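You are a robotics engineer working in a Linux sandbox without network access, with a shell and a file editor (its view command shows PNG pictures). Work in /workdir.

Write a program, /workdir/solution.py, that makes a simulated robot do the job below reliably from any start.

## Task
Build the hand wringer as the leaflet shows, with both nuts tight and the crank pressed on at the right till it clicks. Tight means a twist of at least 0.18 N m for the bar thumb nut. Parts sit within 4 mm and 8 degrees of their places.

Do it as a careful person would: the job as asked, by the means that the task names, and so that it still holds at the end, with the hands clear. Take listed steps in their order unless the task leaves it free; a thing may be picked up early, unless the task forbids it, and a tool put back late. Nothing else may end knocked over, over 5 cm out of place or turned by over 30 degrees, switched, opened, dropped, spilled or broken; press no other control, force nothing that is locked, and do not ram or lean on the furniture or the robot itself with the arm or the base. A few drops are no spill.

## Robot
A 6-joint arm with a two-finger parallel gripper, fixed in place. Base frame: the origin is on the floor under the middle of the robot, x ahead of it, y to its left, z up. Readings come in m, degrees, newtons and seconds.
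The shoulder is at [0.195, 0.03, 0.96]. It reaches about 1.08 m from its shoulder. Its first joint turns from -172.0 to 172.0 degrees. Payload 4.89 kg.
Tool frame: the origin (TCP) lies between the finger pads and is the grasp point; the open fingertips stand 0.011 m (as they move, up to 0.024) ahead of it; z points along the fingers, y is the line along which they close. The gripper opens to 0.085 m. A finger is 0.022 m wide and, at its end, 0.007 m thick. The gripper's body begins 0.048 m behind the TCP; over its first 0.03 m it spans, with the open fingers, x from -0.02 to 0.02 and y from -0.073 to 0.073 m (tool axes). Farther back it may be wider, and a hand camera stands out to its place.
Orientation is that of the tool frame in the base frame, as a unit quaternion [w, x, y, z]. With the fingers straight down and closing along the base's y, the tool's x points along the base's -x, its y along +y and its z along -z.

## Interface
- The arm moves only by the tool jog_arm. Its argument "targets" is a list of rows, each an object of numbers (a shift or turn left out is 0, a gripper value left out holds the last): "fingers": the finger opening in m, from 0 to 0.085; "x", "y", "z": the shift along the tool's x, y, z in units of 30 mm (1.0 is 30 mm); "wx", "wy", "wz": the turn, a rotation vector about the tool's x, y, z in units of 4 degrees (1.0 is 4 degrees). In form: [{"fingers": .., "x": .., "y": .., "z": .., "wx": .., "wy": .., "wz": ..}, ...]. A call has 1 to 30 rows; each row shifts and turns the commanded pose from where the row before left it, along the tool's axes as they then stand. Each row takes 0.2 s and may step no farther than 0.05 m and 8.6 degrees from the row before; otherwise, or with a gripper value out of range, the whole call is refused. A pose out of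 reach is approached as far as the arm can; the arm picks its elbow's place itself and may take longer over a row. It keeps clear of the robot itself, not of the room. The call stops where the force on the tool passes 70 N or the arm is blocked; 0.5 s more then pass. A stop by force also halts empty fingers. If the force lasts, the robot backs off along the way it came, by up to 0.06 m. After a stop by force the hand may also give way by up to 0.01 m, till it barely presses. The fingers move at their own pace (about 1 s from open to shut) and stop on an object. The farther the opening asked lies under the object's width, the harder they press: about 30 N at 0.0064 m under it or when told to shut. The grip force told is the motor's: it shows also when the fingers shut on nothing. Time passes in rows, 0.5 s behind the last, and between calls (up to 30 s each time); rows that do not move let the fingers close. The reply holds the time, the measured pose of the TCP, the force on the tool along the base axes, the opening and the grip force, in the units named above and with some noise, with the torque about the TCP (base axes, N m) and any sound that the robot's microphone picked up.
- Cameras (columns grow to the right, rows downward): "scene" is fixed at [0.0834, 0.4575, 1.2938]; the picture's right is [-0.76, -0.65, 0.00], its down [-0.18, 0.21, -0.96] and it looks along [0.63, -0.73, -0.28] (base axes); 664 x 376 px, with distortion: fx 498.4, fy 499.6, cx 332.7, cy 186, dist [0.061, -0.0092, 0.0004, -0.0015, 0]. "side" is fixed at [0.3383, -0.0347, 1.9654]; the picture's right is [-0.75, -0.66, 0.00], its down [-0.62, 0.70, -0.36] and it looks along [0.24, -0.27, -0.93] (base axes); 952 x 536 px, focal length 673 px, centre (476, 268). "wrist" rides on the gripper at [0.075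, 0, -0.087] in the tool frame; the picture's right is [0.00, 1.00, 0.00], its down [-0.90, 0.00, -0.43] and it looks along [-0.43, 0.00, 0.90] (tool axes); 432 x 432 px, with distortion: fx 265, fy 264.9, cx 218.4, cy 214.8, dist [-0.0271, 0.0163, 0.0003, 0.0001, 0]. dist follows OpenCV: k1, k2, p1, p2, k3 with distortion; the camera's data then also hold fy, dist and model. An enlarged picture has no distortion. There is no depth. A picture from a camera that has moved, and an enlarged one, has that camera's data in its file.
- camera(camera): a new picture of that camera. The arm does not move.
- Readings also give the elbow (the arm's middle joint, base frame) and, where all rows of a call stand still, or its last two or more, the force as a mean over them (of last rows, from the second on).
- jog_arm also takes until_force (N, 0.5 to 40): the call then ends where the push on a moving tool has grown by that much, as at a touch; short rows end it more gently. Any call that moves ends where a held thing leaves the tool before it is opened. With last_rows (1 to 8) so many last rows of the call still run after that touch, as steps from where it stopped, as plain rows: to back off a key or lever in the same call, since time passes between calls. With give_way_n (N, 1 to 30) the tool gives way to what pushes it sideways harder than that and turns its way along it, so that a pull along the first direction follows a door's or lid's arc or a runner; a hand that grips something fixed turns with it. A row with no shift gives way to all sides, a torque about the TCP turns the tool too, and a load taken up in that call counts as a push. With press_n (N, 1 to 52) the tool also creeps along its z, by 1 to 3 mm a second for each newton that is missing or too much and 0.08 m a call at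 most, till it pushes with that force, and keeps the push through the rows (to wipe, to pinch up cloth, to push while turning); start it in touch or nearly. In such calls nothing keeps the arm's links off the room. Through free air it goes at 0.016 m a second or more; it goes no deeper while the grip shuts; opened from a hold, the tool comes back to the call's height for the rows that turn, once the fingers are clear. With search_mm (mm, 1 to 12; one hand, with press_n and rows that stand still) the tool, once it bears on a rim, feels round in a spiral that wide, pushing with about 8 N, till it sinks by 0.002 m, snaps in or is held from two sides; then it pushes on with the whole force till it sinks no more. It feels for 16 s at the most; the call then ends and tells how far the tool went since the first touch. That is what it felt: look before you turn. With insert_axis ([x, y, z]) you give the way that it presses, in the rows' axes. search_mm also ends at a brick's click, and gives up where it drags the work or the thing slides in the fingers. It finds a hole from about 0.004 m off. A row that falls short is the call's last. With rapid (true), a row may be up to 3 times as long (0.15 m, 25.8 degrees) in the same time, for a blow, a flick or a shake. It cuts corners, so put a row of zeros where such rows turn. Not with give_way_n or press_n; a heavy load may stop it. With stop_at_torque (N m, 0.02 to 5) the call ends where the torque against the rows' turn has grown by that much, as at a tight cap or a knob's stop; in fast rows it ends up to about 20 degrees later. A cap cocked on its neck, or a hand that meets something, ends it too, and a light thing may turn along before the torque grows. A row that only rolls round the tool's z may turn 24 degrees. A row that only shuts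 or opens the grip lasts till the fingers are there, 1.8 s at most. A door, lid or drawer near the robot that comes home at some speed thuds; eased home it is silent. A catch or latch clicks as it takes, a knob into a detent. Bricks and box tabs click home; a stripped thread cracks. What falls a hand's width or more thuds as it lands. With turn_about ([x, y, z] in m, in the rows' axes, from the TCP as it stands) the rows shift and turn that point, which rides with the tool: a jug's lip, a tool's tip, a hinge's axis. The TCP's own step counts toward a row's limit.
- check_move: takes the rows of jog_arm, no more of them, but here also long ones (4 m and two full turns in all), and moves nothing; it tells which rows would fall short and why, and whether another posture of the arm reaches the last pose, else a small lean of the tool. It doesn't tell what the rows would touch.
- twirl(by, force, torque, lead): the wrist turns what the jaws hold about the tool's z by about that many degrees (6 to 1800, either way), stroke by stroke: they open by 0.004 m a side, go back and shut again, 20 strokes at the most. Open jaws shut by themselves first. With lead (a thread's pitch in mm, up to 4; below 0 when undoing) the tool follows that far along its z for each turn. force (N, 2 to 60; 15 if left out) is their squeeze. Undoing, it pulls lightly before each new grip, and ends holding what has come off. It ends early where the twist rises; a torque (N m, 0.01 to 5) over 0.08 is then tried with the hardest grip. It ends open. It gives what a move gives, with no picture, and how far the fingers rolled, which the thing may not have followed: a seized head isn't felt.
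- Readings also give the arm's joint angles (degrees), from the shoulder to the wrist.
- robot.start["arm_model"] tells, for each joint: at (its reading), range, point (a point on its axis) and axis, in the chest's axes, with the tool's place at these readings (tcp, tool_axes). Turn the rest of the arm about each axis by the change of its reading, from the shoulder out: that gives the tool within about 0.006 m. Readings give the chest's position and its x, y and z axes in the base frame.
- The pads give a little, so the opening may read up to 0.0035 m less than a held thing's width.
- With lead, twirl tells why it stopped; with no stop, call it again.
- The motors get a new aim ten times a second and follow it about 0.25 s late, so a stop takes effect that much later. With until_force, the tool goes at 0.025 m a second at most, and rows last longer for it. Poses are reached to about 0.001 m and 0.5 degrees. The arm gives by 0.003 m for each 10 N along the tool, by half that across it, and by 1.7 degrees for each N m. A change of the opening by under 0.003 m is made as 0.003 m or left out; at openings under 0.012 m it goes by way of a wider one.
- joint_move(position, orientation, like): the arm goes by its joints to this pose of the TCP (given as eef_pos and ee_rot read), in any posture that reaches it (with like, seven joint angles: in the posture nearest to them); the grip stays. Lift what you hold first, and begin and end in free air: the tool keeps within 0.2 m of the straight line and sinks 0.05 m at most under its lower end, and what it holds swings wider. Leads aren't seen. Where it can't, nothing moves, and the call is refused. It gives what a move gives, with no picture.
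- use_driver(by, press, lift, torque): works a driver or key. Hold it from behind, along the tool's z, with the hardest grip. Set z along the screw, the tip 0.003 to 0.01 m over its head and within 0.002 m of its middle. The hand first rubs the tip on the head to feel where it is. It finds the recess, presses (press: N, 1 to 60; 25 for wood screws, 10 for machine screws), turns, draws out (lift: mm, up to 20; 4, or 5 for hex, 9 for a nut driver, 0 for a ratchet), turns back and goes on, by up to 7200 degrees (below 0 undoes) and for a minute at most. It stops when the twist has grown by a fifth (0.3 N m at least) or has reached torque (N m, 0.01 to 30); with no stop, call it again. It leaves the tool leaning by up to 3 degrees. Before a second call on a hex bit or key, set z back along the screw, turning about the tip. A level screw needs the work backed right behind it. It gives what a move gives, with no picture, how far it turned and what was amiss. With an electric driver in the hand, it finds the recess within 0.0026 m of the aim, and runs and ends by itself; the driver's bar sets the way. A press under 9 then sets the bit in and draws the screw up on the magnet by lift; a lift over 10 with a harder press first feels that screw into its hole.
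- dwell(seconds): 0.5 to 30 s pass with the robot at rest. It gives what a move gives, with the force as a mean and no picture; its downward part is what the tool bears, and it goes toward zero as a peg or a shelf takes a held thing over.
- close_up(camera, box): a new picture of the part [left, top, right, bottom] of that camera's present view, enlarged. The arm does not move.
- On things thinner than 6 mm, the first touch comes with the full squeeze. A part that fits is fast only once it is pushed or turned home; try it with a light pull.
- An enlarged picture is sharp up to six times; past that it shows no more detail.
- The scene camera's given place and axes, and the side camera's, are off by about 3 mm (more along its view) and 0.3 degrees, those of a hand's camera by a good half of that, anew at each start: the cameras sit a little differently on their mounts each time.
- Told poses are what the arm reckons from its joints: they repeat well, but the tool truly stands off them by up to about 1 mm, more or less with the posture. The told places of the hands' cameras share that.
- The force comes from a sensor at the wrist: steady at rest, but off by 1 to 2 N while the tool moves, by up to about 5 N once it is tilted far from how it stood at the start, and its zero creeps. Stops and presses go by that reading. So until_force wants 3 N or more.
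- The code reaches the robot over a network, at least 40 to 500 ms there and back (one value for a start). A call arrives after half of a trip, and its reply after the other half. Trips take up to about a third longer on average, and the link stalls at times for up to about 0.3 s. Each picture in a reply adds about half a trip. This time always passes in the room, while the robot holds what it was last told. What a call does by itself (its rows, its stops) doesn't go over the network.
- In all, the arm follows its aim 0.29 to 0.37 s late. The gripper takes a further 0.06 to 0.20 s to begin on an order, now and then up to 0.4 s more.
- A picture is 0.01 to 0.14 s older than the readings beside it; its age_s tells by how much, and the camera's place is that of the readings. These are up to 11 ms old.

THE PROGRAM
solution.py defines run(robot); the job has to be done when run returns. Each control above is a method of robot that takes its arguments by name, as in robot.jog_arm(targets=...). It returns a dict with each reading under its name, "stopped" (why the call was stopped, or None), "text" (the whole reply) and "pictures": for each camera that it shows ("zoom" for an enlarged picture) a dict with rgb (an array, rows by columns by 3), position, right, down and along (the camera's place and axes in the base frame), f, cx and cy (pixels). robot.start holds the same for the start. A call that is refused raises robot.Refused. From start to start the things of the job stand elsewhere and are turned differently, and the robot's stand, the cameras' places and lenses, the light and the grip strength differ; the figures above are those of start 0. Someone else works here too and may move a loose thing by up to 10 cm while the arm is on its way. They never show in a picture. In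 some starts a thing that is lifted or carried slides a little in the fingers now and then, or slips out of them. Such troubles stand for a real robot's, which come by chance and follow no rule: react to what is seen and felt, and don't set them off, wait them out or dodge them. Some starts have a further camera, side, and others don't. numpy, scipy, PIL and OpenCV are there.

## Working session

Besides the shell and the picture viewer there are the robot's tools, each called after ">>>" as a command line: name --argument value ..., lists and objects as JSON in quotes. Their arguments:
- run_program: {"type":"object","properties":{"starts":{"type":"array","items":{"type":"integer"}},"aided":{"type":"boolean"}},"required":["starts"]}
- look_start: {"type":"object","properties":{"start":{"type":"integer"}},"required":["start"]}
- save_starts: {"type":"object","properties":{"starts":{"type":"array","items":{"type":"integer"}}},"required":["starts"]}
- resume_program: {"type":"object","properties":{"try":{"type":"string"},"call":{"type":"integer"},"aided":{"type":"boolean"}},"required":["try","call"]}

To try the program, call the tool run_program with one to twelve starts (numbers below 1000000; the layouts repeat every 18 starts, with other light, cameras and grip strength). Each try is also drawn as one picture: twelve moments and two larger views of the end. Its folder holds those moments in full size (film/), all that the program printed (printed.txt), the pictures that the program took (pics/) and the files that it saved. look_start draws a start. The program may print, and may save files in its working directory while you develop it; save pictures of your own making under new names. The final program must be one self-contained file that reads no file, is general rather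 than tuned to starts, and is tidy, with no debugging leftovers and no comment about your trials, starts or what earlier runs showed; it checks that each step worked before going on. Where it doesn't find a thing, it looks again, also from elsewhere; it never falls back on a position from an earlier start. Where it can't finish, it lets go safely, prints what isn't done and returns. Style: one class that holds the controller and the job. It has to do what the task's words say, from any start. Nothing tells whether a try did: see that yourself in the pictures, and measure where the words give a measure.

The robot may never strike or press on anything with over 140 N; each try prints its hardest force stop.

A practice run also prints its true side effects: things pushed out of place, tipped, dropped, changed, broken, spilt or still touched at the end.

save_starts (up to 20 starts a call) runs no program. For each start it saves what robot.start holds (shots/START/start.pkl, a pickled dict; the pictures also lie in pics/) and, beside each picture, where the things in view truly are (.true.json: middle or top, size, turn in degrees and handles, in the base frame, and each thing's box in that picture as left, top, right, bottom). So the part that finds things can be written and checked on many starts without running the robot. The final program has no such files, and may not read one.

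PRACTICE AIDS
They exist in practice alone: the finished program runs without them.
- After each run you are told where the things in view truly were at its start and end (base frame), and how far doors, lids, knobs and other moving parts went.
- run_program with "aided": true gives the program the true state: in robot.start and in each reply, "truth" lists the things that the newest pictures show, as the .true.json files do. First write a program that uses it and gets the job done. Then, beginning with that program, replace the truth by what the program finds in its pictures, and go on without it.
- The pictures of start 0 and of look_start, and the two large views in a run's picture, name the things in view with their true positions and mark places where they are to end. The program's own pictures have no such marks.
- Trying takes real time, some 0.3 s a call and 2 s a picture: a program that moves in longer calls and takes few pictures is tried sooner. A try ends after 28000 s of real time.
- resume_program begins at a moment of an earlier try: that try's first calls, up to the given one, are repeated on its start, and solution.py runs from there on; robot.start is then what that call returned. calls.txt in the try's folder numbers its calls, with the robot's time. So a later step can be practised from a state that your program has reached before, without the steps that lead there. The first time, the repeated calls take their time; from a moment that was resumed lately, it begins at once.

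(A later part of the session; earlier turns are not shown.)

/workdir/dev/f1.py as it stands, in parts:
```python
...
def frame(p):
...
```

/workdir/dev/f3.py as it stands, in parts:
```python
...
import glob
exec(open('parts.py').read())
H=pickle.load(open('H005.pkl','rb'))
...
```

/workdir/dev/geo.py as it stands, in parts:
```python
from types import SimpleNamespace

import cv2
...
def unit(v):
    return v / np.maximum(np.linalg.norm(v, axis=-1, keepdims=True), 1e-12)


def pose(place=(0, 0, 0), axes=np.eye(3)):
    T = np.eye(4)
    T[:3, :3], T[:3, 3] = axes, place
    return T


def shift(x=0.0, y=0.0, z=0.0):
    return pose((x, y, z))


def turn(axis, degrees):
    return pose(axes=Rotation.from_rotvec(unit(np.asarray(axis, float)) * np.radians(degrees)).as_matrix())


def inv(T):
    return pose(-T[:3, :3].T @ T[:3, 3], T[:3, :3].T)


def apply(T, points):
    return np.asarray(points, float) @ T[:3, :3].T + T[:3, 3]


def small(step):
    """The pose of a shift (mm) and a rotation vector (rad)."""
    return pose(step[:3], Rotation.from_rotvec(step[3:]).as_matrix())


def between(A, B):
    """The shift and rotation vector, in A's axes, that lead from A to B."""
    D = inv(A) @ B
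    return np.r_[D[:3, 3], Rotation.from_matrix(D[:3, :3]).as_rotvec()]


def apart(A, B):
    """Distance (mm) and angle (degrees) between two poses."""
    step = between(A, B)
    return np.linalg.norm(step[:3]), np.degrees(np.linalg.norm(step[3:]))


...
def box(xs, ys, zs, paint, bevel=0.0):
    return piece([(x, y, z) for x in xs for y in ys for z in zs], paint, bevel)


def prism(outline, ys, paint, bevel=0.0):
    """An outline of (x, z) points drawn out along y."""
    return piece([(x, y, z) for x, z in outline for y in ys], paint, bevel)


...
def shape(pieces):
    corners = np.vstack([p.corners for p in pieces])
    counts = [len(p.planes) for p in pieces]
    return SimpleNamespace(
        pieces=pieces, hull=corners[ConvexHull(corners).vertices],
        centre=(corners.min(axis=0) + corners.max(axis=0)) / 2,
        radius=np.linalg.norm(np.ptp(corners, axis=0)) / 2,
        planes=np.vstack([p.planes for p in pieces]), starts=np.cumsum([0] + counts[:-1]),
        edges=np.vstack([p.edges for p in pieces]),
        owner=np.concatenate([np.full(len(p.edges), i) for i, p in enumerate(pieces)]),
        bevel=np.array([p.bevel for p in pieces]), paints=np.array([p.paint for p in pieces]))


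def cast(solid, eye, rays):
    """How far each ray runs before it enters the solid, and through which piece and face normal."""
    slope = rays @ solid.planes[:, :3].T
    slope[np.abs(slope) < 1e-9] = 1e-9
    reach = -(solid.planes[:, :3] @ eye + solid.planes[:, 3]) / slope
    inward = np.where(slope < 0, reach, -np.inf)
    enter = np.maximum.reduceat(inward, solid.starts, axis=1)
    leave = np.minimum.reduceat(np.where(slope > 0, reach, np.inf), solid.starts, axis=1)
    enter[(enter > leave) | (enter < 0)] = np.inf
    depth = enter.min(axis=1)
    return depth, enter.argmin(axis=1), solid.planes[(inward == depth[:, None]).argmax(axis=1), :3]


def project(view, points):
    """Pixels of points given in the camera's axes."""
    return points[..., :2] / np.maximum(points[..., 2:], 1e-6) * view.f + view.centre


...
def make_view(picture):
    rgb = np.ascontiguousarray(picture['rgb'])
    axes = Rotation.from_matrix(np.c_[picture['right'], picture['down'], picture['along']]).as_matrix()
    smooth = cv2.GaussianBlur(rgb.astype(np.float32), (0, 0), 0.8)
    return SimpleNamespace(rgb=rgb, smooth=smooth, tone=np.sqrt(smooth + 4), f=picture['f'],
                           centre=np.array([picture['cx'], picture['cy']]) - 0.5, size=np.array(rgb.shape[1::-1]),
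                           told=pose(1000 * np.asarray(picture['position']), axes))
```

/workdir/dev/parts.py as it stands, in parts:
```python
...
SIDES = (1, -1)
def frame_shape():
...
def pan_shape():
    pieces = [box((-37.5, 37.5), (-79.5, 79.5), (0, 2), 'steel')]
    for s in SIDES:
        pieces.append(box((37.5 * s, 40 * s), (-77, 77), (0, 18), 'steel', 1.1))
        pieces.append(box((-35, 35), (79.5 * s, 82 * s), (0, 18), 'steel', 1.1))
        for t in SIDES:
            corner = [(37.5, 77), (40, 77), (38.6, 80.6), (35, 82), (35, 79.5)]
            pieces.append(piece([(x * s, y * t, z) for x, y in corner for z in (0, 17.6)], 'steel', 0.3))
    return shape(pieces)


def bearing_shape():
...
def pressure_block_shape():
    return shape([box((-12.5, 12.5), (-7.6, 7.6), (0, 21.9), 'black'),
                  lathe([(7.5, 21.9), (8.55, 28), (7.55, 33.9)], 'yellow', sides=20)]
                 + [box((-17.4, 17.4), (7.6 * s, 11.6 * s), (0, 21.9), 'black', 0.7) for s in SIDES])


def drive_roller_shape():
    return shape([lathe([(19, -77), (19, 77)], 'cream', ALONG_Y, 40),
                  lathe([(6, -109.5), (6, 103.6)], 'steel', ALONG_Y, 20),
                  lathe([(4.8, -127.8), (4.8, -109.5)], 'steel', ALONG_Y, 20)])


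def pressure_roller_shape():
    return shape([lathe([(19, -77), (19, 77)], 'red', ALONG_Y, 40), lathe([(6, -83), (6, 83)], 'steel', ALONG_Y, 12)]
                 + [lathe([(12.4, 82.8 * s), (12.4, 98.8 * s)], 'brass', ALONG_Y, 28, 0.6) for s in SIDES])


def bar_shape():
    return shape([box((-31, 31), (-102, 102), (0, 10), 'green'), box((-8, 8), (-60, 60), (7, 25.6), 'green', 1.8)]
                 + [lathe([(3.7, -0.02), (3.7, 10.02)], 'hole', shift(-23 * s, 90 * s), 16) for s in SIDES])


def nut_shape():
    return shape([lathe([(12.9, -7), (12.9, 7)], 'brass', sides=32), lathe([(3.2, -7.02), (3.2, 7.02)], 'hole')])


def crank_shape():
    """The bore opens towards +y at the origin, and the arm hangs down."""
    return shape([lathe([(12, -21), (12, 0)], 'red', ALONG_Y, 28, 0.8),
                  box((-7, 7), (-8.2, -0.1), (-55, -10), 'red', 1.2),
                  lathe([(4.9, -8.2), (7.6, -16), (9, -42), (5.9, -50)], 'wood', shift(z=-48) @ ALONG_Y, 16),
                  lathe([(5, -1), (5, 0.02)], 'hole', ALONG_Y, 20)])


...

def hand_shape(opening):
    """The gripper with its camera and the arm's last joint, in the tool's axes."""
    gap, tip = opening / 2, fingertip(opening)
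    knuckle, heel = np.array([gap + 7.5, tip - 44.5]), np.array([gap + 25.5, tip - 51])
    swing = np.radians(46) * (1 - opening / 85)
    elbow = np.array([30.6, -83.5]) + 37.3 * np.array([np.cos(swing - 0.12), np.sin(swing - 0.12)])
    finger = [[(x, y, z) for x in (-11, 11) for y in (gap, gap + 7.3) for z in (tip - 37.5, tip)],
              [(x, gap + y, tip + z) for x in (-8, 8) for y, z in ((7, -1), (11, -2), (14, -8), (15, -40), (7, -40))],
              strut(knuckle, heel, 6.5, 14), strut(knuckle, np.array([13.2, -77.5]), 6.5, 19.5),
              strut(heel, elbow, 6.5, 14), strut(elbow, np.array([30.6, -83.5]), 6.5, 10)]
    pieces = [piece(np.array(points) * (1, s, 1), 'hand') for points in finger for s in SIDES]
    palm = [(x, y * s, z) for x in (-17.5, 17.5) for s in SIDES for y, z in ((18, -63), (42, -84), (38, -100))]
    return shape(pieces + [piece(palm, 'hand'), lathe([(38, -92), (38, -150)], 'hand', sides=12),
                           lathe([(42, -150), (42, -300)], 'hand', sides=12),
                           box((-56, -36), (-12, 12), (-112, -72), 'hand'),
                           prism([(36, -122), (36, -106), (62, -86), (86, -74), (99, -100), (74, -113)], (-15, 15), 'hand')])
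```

View /workdir/my/m.png

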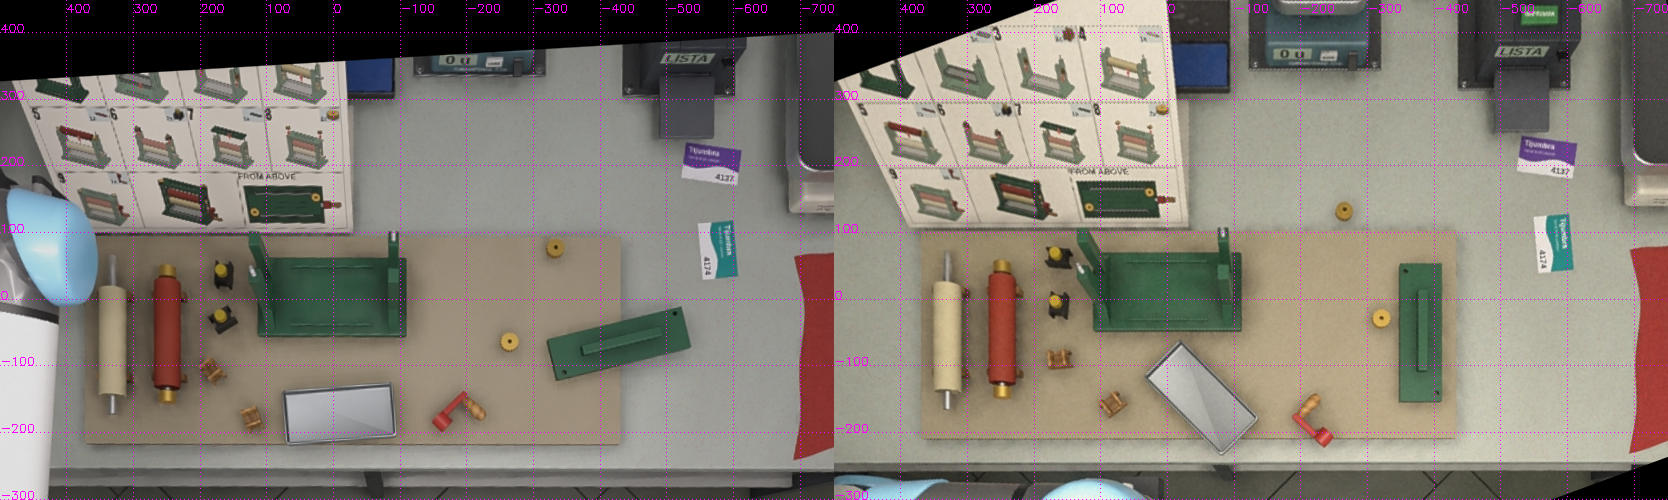

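```bash
cd /workdir
cd dev; python3 - <<'EOF'
s=open('geo.py').read()
s=s.replace("from types import SimpleNamespace\n","from functools import lru_cache\nfrom itertools import product\nfrom types import SimpleNamespace\n")
s=s.replace('''    counts = [len(p.planes) for p in pieces]
    return SimpleNamespace(
        pieces=pieces, hull=corners[ConvexHull(corners).vertices],
''','''    counts = [len(p.planes) for p in pieces]
    edges = np.vstack([p.edges for p in pieces])
    dots = np.vstack([np.linspace(a, b, int(min(np.linalg.norm(b - a) / 3, 60)) + 2) for a, b in edges[:, :2]])
    return SimpleNamespace(
        pieces=pieces, hull=corners[ConvexHull(corners).vertices],
        dots=dots[np.unique(np.round(dots / 1.5), axis=0, return_index=True)[1]],
        low=corners.min(axis=0), high=corners.max(axis=0),
''')
s=s.replace("        edges=np.vstack([p.edges for p in pieces]),\n        owner=","        edges=edges, owner=")
s=s.replace('''def cast(solid''','''def distance(solid, points):
    """A lower bound of each point's distance from a solid; negative inside."""
    heights = points @ solid.planes[:, :3].T + solid.planes[:, 3]
    return np.maximum.reduceat(heights, solid.starts, axis=1).min(axis=1)


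def gap(one, A, other, B, enough=15.0):
    """The gap between two placed solids, told up to `enough`."""
    if np.linalg.norm(apply(A, one.centre) - apply(B, other.centre)) > one.radius + other.radius + enough:
        return enough
    least = enough
    for source, target, T in ((one, other, inv(B) @ A), (other, one, inv(A) @ B)):
        points = apply(T, source.dots)
        points = points[((points > target.low - least) & (points < target.high + least)).all(axis=1)]
        if len(points):
            least = min(least, distance(target, points).min())
    return least


def cast(solid''')
open('geo.py','w').write(s)
s=open('parts.py').read()
s=s.replace("(-37.5, 37.5), (-79.5, 79.5), (0, 2)","(-37, 37), (-79, 79), (0, 2)").replace("box((37.5 * s, 40 * s), (-77, 77), (0, 18), 'steel', 1.1)","box((37 * s, 40 * s), (-77, 77), (0, 18), 'steel', 1.4)").replace("(79.5 * s, 82 * s), (0, 18), 'steel', 1.1","(79 * s, 82 * s), (0, 18), 'steel', 1.4").replace("[(37.5, 77), (40, 77), (38.6, 80.6), (35, 82), (35, 79.5)]","[(37, 77), (40, 77), (38.6, 80.6), (35, 82), (35, 79)]")
s=s.replace("((18, -63), (42, -84), (38, -100))]","((14, -50), (22, -60), (42, -84), (38, -100))]").replace("for x in (-17.5, 17.5) for s in SIDES for y","for x in (-18, 18) for s in SIDES for y")
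s=s.replace("def hand_shape(opening):","@lru_cache(maxsize=None)\ndef hand_shape(opening):")
s=s.replace("gap, tip = opening / 2","half, tip = opening / 2").replace("[gap + 7.5","[half + 7.5").replace("[gap + 25.5","[half + 25.5").replace("(gap, gap + 7.3)","(half, half + 7.3)").replace("(x, gap + y","(x, half + y")
s+='''

BENCH = -12.0
BOARD = box((-215, 95), (-430, 370), (BENCH, 0), 'board')
LEAFLET = prism([(102, BENCH), (253, 255), (298, BENCH)], (-32, 392), 'leaflet')
GROUND = shape([BOARD, box((-250, 500), (-1100, 900), (-60, BENCH), 'bench')])
ROOM = shape([LEAFLET, box((235, 500), (-1100, 900), (BENCH, 260), 'stock'),
              box((215, 500), (-1100, 900), (490, 900), 'shelf'), box((330, 500), (-1100, 900), (0, 900), 'wall')])
FRAME = frame_shape()
SHAPES = {'drip pan': pan_shape(), 'bearing block': bearing_shape(), 'drive roller': drive_roller_shape(),
          'pressure roller': pressure_roller_shape(), 'pressure block': pressure_block_shape(),
          'top bar': bar_shape(), 'thumb nut': nut_shape(), 'crank': crank_shape()}
'''
open('parts.py','w').write(s)
EOF
cat > arm.py <<'EOF'


DOWN = pose(axes=np.diag([-1.0, 1.0, -1.0]))
OPEN = 85.0


def facing_down(yaw=0.0, lean=0.0):
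    """The tool's axes with the fingers down, leaning by some degrees the way the hand camera looks."""
    return turn(Z, yaw) @ turn(Y, -lean) @ DOWN


def lifted(T, height):
    return shift(z=height) @ T


def blend(A, B, step=40.0, angle=8.0, extra_roll=0.0):
    """Evenly spaced poses after A up to B: the tool's z swings the short way while the tool rolls about it."""
    axis = np.cross(A[:3, 2], B[:3, 2])
    swing = unit(axis) * np.arctan2(np.linalg.norm(axis), A[:3, 2] @ B[:3, 2])
    roll = between(pose(axes=Rotation.from_rotvec(swing).as_matrix()) @ A, B)[5] + np.radians(extra_roll)
    way = B[:3, 3] - A[:3, 3]
    count = max(1, int(np.ceil(max(np.linalg.norm(way) / step,
                                   np.degrees(np.hypot(np.linalg.norm(swing), roll)) / angle))))
    return [pose(A[:3, 3] + way * t, Rotation.from_rotvec(swing * t).as_matrix() @ A[:3, :3]
                 @ Rotation.from_rotvec(Z * roll * t).as_matrix()) for t in np.arange(1, count + 1) / count]


class Wringer:
    """Controls the arm and builds the hand wringer."""

    def __init__(self, robot):
        self.robot = robot
        self.reading = robot.start
        self.aim = self.tool
        first = make_view(robot.start['pictures']['wrist'])
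        self.lens = SimpleNamespace(f=first.f, centre=first.centre, size=first.size)
        self.mounts = [inv(self.tool) @ first.told]
        self.mount = self.mounts[0]
        self.camera_error = np.eye(4)
        self.arm = self.read_arm()
        self.frame = None
        self.built = []
        self.loose = []
        self.held = None

    # ------------------------------------------------------------ readings and kinematics

    @property
    def tool(self):
        w, x, y, z = self.reading['ee_rot']
        return pose(1000 * np.array(self.reading['eef_pos']), Rotation.from_quat([x, y, z, w]).as_matrix())

    @property
    def opening(self):
        return 1000 * self.reading['opening']

    @property
    def force(self):
        return np.array(self.reading['ft_force'])

    @property
    def camera(self):
        """The hand camera's true pose in the tool."""
        return self.mount @ self.camera_error

    def read_arm(self):
        model = self.robot.start['arm_model']
        point, side = 1000 * np.array(model['point']), np.array(model['axis'][1])
        flat = point - np.outer(point @ side, side)
        return SimpleNamespace(
            base=point[0] + 1000 * np.array(self.robot.start['chest position']),
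            upper=np.linalg.norm(flat[3] - flat[1]), fore=np.linalg.norm(flat[4] - flat[3]),
            offset=(point[5] - point[0]) @ side,
            link=abs((point[6] - point[5]) @ np.array(model['axis'][5])),
            hand=abs((1000 * np.array(model['tcp']) - point[5]) @ np.array(model['axis'][6])),
            roll_limit=model['range'][6][1] - 4)

    def posture(self, T):
        """The last joint's angle and the wrist's joints for a tool pose; None if it is out of reach."""
        arm, x, z = self.arm, T[:3, 0], T[:3, 2]
        wrist = T[:3, 3] - arm.hand * z - arm.base
        radius = np.hypot(wrist[0], wrist[1])
        if radius < arm.offset + 70:
            return None
        heading = np.arctan2(wrist[1], wrist[0]) - np.arcsin(arm.offset / radius)
        side = np.array([-np.sin(heading), np.cos(heading), 0])
        link = unit(np.cross(z, side))
        inner = wrist - arm.link * link
        span = np.linalg.norm(inner - arm.offset * side)
        roll = np.degrees(np.arctan2(np.cross(-link, x) @ z, -link @ x))
        if not 170 < span < arm.upper + arm.fore - 4 or abs(z @ side) > 0.9 or abs(roll) > arm.roll_limit:
            return None
        return SimpleNamespace(roll=roll, spare=arm.upper + arm.fore - span,
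                               joints=arm.base + np.array([wrist, inner, inner - arm.offset * side]))

    # ------------------------------------------------------------ free space

    def obstacles(self, skip=None):
        fixed = [(FRAME, self.frame)] + [(SHAPES[part.kind], part.pose) for part in self.built if part is not skip]
        return fixed + [(thing.solid, thing.pose) for thing in self.loose if thing is not skip]

    def clearance(self, T, opening, load=None, skip=None, ground=True):
        """The least gap round the hand at a tool pose, and round a load (solid, pose in the tool) in it."""
        posture = self.posture(T)
        if posture is None:
            return -np.inf
        if self.frame is None:
            return np.inf
        hand = hand_shape(round(opening))
        least = distance(ROOM, apply(inv(self.frame), posture.joints)).min() - 60
        for solid, place in [(hand, T)] + ([(load[0], T @ load[1])] if load else []):
            least = min(least, distance(ROOM, apply(inv(self.frame) @ place, solid.dots[::2])).min(),
                        *(gap(solid, place, *other) for other in self.obstacles(skip)))
            if ground:
                least = min(least, self.height(solid, place))
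        return least

    def height(self, solid, place):
        """How far a solid stands above the board and the bench."""
        points = apply(inv(self.frame) @ place, solid.dots)
        return distance(GROUND, points[points[:, 2] < points[:, 2].min() + 14]).min()

    @property
    def load(self):
        return (SHAPES[self.held.kind], self.held.pose) if self.held else None

    def trace(self, corners):
        """Poses along straight legs, rolling the way the last joint allows; None if some are out of reach."""
        path = [corners[0]]
        for corner in corners[1:]:
            for extra_roll in (0, 360, -360):
                leg = blend(path[-1], corner, extra_roll=extra_roll)
                postures = [self.posture(T) for T in leg]
                if all(postures) and np.abs(np.diff([p.roll for p in postures] + [postures[-1].roll])).max() < 60:
                    before = self.posture(path[-1])
                    if before is None or abs(before.roll - postures[0].roll) < 60:
                        path += leg
                        break
            else:
                return None
        return path[1:]

    def raised(self, T, level):
        """The pose above T at a level, drawn towards the robot as far as its reach asks."""
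        above = lifted(T, max(0.0, level - T[2, 3]))
        inward = unit((self.arm.base - T[:3, 3]) * (1, 1, 0))
        for pull in range(0, 300, 20):
            if self.posture(pose(inward * pull) @ above):
                return pose(inward * pull) @ above
        return above

    def route(self, goal, opening):
        """A clear path from the present aim to a goal: as low and direct as the room allows."""
        start = self.aim
        ends = [self.clearance(T, opening, self.load) for T in (start, goal)]
        floor = self.frame[2, 3] if self.frame is not None else start[2, 3] - 250
        options = [[start, goal]]
        for level in floor + np.array([90, 160, 230, 270, 320]):
            up, over = self.raised(start, level), self.raised(goal, level)
            options += [[start, over, goal], [start, up, goal], [start, up, over, goal]]
        if self.frame is not None:
            for level in (230, 300):
                up, over = self.raised(start, floor + level), self.raised(goal, floor + level)
                front = apply(self.frame, (-130, -60, level))
                options.append([start, up, pose(front, up[:3, :3]), pose(front, over[:3, :3]), over, goal])
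        for corners in options:
            corners = [T for i, T in enumerate(corners) if i == 0 or sum(apart(corners[i - 1], T)) > 0.01]
            path = self.trace(corners) if len(corners) > 1 else [goal]
            if path and all(self.clearance(T, opening, self.load) >= self.margin(T, (start, goal), ends)
                            for A, B in zip([start] + path, path) for T in blend(A, B, 14, 4.1)):
                return path
        return None

    @staticmethod
    def margin(T, ends, gaps):
        """The gap asked of a path: 12 mm, and less close to an end that has less itself."""
        return min([12.0] + [max(g, -5) - 1 + 0.1 * np.linalg.norm(T[:3, 3] - E[:3, 3]) for E, g in zip(ends, gaps)])

    # ------------------------------------------------------------ moving

    def jog(self, path, fingers=None, **options):
        """Runs the tool through poses; tells whether it got to the last."""
        for first in range(0, len(path), 30):
            poses = path[first:first + 30]
            rows = [dict(zip(('x', 'y', 'z', 'wx', 'wy', 'wz'), map(float, between(A, B) * ROW_UNITS)))
                    for A, B in zip([self.aim] + poses, poses)]
            if fingers is not None:
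                rows[0]['fingers'] = float(fingers) / 1000
            self.reading = self.robot.jog_arm(targets=rows, **options)
            off, askew = apart(self.tool, poses[-1])
            if self.reading['stopped'] or off > 15 or askew > 5 or 'fell short' in self.reading['text']:
                self.aim = self.tool
                return False
            self.aim = poses[-1]
        return True

    def line(self, goal, step=40.0, **options):
        return self.jog(blend(self.aim, goal, step), **options)

    def fingers(self, opening):
        self.jog([self.aim], fingers=np.clip(opening, 0, OPEN))

    def travel(self, goal, opening=None):
        """Goes to a pose through free air."""
        path = self.route(goal, max(self.opening, opening or 0))
        if path is None or not self.jog(path + [goal], fingers=opening):
            return False
        off, askew = apart(self.tool, goal)
        if off > 1.5 or askew > 0.8:
            self.aim = self.tool
        return True

    # ------------------------------------------------------------ taking pictures

    def window(self, tool, point, size):
        """The middle and half width (px) of a place in the hand camera's picture."""
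        seen = apply(inv(tool @ self.camera), point)
        return project(self.lens, seen), self.lens.f * size / 2 / max(seen[2], 1.0)

    def snap(self, point=None, size=None):
        """An enlarged picture of a place, or the whole picture without its distortion."""
        width = self.lens.size.min()
        middle, half = self.window(self.tool, point, size) if size else (self.lens.size / 2, width / 2)
        half = np.clip(half, width / 12, width / 2)
        middle = np.clip(middle, half, self.lens.size - half)
        corners = [int(round(c)) for c in np.r_[middle - half, middle + half]]
        view = make_view(self.robot.close_up(camera='wrist', box=corners)['pictures']['zoom'])
        self.mounts.append(inv(self.tool) @ view.told)
        self.mount = self.mounts[0] @ small(np.mean([between(self.mounts[0], M) for M in self.mounts], axis=0))
        view.tool, view.opening = view.told @ inv(self.mount), self.opening
        view.eye = view.told @ self.camera_error
        return view

    def stations(self, point, size, count, skip=None):
        """Tool poses that show a place from well spread directions, past the fingers and the frame."""
        radial = np.degrees(np.arctan2(*(point - self.arm.base)[1::-1]))
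        found = []
        for slant, azimuth in [(0, radial)] + list(product((22, 36, 48), radial + np.arange(-180, 180, 36))):
            back = apply(turn(Z, azimuth) @ turn(Y, -slant), Z)
            if self.hidden(point, back, min(size, 40) / 3, skip):
                continue
            for reach, lean, yaw in product((330, 260) if size < 150 else (350, 400), (0, 15, -15, 30),
                                            (radial, azimuth)):
                axes = facing_down(yaw, lean)
                T = pose(point + back * reach - apply(axes, self.camera[:3, 3]), axes[:3, :3])
                (u, v), half = self.window(T, point, size * 0.7)
                if (half < u < self.lens.size[0] - half and half < v < 0.62 * self.lens.size[1] - half
                        and self.clearance(T, OPEN) >= 14):
                    found.append((back, T, 0.004 * slant + 0.002 * apart(facing_down(radial), axes)[1]))
                    break
        chosen = []
        while found and len(chosen) < count:
            spread = [min([np.arccos(np.clip(back @ other, -1, 1)) for other, _ in chosen] + [0.8]) - cost
                      for back, _, cost in found]
            chosen.append(found.pop(int(np.argmax(spread)))[:2])
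        return [T for _, T in chosen]

    def hidden(self, point, back, radius, skip=None):
        """Whether the frame, its parts or the room stand between a place and a camera in some direction."""
        blockers = [(ROOM, self.frame), (FRAME, self.frame)] + [(SHAPES[p.kind], p.pose) for p in self.built
                                                                if p is not skip]
        eye = point + 330 * back
        rays = point + radius * np.array([0 * Z, X, -X, Y, -Y]) - eye
        return any((cast(solid, apply(inv(T), eye), unit(rays) @ T[:3, :3])[0] < 330 - 2 * radius).any()
                   for solid, T in blockers)
EOF
python3 - <<'EOF'
s=open('arm.py').read()
s=s.replace("OPEN = 85.0\n","OPEN = 85.0\nROW_UNITS = np.array([1 / 30] * 3 + [np.degrees(1) / 4] * 3)\n")
open('arm.py','w').write(s)
EOF
cat > e5.py <<'EOF'

import pickle, time
def log(*a):
    with open('log.txt','a') as f: print(*a,file=f)
def keep(v,name,**kw):
    d={k:getattr(v,k) for k in ('rgb','f','centre','size','told','tool','opening')}; d.update(kw); pickle.dump(d,open(name+'.pkl','wb'))
class Spy:
    def __init__(s,r): s.r=r; s.start=r.start; s.truth={}; s.eat(r.start)
    def eat(s,rep):
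        t=rep.get('truth') or []
        if isinstance(t,dict): t=t['things']
        for x in t:
            if 'size' in x: s.truth[(x['name'],tuple(x['centre']))]=x
    def __getattr__(s,n):
        def f(**kw):
            rep=getattr(s.r,n)(**kw); s.eat(rep)
            if rep.get('stopped') or 'short' in rep['text']: log(n,rep['text'])
            return rep
        return f
def run(robot):
    r=Spy(robot); w=Wringer(r)
    for k,y in enumerate((-200,-400)):
        log('lookout',w.travel(shift(420,y,1240)@facing_down(0,-10),OPEN)); keep(w.snap(),f'look{k}')
    d=[x for x in r.truth.values() if x['name']=='drive roller'][0]['centre']
    w.frame=shift(d[0]*1000+60,d[1]*1000-320,892)
    for k,(yaw,lean,back) in enumerate([(0,-15,(-0.1,0,1)),(70,5,(-0.2,-0.55,1)),(10,20,(-0.9,0,1)),(-90,0,(0,0.5,1)),(-150,-10,(0.1,0.1,1))]):
        axes=facing_down(yaw,lean); P=apply(w.frame,(0,0,90))
        T=pose(P+unit(np.array(back))*330-apply(axes,w.camera[:3,3]),axes[:3,:3])
        t=time.time(); ok=w.travel(T); log('cal',k,ok,round(time.time()-t,1))
        if ok: keep(w.snap(P,290),f'cal{k}',frame=w.frame)
    for k,y in enumerate((230,0,-230,-430)):
        for back in (0,40,80,120,160):
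            T=w.frame@shift(-90-back,y*(1-back/600),310)@facing_down(-back/4*np.sign(-y),back/8-8)
            if w.clearance(T,OPEN)>14: break
        ok=w.travel(T); log('over',k,back,ok)
        if ok: keep(w.snap(),f'over{k}',frame=w.frame)
    names={'drip pan':'drip pan','bearing block':'bearing block','pressure block':'pressure block','drive roller':'drive roller','pressure roller':'pressure roller','top bar':'top bar','bar thumb nut':'thumb nut','wringer crank':'crank'}
    things=sorted([x for x in r.truth.values() if x['name'] in names],key=lambda x:x['centre'][1])
    pickle.dump(things,open('truth.pkl','wb'))
    for i,x in enumerate(things):
        kind=names[x['name']]; P=1000*np.array(x['centre'])+np.random.uniform(-5,5,3); size=2*SHAPES[kind].radius+40
        t=time.time(); S=w.stations(P,size,3); t=time.time()-t
        for k,T in enumerate(S):
            ok=w.travel(T)
            log(kind,k,ok,round(t,1),np.round(unit((T@w.camera)[:3,3]-P),2),w.reading['time_s'])
            if ok: keep(w.snap(P,size),f'p{i:02d}_{k}',frame=w.frame,kind=kind,truth=x,P=P)
EOF
cat geo.py parts.py arm.py e5.py > ../solution.py; cd ..; time python3 -c "import solution"
```

```text
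real	0m0.555s
user	0m0.592s
sys	0m0.064s
```

>>> run_program --starts '[1]' --aided true

```text
start 1: the program ran to its end; ended at 137 s after 88 calls; force stops 0; side effects: none; picture: runs/006_start1/film.png
truly, at the start (base frame, m): drip pan middle [0.485, -0.282, 0.901], turned 71.0 degrees; bearing block middle [0.423, -0.145, 0.901], turned 85.0 degrees; pressure block middle [0.63, -0.14, 0.909], turned -95.0 degrees; bearing block middle [0.559, -0.124, 0.905], turned 16.0 degrees; pressure block middle [0.702, -0.46, 0.909], turned -84.0 degrees; drive roller middle [0.59, 0.02, 0.915], turned -90.0 degrees; pressure roller middle [0.59, -0.06, 0.915], turned -90.0 degrees; top bar middle [0.782, -0.623, 0.893], turned -93.0 degrees; bar thumb nut middle [0.579, -0.601, 0.899], turned 28.0 degrees; bar thumb nut middle [0.661, -0.665, 0.899], turned 42.0 degrees; wringer crank middle [0.484, -0.52, 0.903], turned -12.0 degrees
truly, at the end (base frame, m): drip pan middle [0.485, -0.282, 0.901], turned 71.0 degrees; bearing block middle [0.423, -0.145, 0.901], turned 85.0 degrees; pressure block middle [0.63, -0.14, 0.909], turned -95.0 degrees; bearing block middle [0.559, -0.124, 0.905], turned 16.0 degrees; pressure block middle [0.702, -0.46, 0.909], turned -84.0 degrees; drive roller middle [0.59, 0.02, 0.915], turned -90.0 degrees; pressure roller middle [0.59, -0.06, 0.915], turned -90.0 degrees; top bar middle [0.782, -0.623, 0.893], turned -93.0 degrees; bar thumb nut middle [0.579, -0.601, 0.899], turned 28.0 degrees; bar thumb nut middle [0.661, -0.665, 0.899], turned 42.0 degrees; wringer crank middle [0.484, -0.52, 0.903], turned -12.0 degrees; wringer frame middle [0.65, -0.3, 0.98], turned -90.0 degrees; hand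 wringer work board middle [0.59, -0.33, 0.896], turned -90.0 degrees; hand wringer leaflet middle [0.85, -0.12, 1.013], turned -90.0 degrees
truly, parts that move: token counter switch turns from 0 (shut) to 40 (open) degrees: -0 at the start, -0 to -0 on the way, -0 at the end; counter zero key slides from 0 (shut) to 3 (open) mm: -0 at the start, -0 to -0 on the way, -0 at the end; token counter weighing pan slides from -2 (shut) to 24 (open) mm: 0 at the start, 0 to 0 on the way, 0 at the end; ticket printer switch turns from 0 (shut) to 40 (open) degrees: 40 at the start, 40 to 40 on the way, 40 at the end
```

```bash
cd /workdir; D=$(ls -d runs/*|tail -1); echo $D; cut -c1-200 $D/log.txt | head -60
```

```text
runs/006_start1
lookout True
lookout True
cal 0 True 1.7
cal 1 True 1.9
cal 2 True 1.8
cal 3 True 2.4
cal 4 True 1.7
over 0 0 True
over 1 0 True
over 2 0 True
over 3 120 True
thumb nut 0 True 0.0 [-0.25  0.28  0.93] 37.0
thumb nut 1 True 0.0 [0.37 0.64 0.67] 40.5
thumb nut 2 True 0.0 [-0.68 -0.3   0.67] 45.8
top bar 0 True 0.1 [-0.14  0.57  0.81] 49.3
top bar 1 True 0.1 [-0.74  0.06  0.67] 52.2
top bar 2 True 0.1 [-0.56  0.48  0.67] 54.6
thumb nut 0 True 0.0 [-0.03  0.37  0.93] 56.9
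thumb nut 1 True 0.0 [-0.54 -0.23  0.81] 59.8
thumb nut 2 True 0.0 [-0.49  0.56  0.67] 62.5
crank 0 True 0.0 [-0.  0.  1.] 64.8
crank 1 True 0.0 [-0.04  0.74  0.67] 67.6
crank 2 True 0.0 [-0.72  0.19  0.67] 70.7
pressure block 0 True 0.0 [-0.12  0.36  0.93] 74.6
pressure block 1 True 0.0 [-0.74 -0.    0.67] 77.3
pressure block 2 True 0.0 [-0.18 -0.56  0.81] 81.6
drip pan 0 True 0.0 [0. 0. 1.] 85.8
drip pan 1 True 0.0 [-0.25  0.7   0.67] 88.7
drip pan 2 True 0.0 [-0.74 -0.03  0.67] 91.8
bearing block 0 True 0.0 [0. 0. 1.] 94.7
bearing block 1 True 0.0 [-0.4   0.63  0.67] 97.5
bearing block 2 True 0.0 [-0.72 -0.19  0.67] 100.6
pressure block 0 True 0.1 [0. 0. 1.] 104.5
pressure block 1 True 0.1 [-0.48  0.57  0.67] 107.3
pressure block 2 True 0.1 [-0.69 -0.28  0.67] 110.4
bearing block 0 True 0.0 [0. 0. 1.] 112.8
bearing block 1 True 0.0 [-0.47  0.57  0.67] 115.7
bearing block 2 True 0.0 [-0.69 -0.27  0.67] 118.8
pressure roller 0 True 0.0 [ 0. -0.  1.] 121.9
pressure roller 1 True 0.0 [-0.54  0.51  0.67] 124.7
pressure roller 2 True 0.0 [-0.65 -0.36  0.67] 127.8
drive roller 0 True 0.0 [0. 0. 1.] 130.9
drive roller 1 True 0.0 [-0.62  0.42  0.67] 133.8
drive roller 2 True 0.0 [-0.59 -0.46  0.67] 136.6
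```

```bash
cd /workdir; ls; ls dev runs; wc dev/*.py
```

```text
dev
my
pics
runs
shots
solution.py
start0
dev:
H003.pkl
H005.pkl
arm.py
base.py
ctl.py
e1.py
e2.py
e3.py
e4.py
e5.py
f1.py
f2.py
f3.py
geo.py
mont.py
parts.py
shapefit.py
t.py

runs:
002_start2
003_start2
004_start16
005_start9
006_start1
  266  1536 13207 dev/arm.py
   65   179  3441 dev/base.py
   52   177  3457 dev/ctl.py
   10    32   491 dev/e1.py
   36    60  1680 dev/e2.py
   32    78  1644 dev/e3.py
   39   115  2423 dev/e4.py
   46   157  2652 dev/e5.py
   21    59  1469 dev/f1.py
   49   119  3180 dev/f2.py
   27    88  1567 dev/f3.py
  218  1177  9858 dev/geo.py
   12    45   605 dev/mont.py
  116   828  5917 dev/parts.py
   64   205  4202 dev/shapefit.py
   27    93  1877 dev/t.py
 1080  4948 57670 total
```

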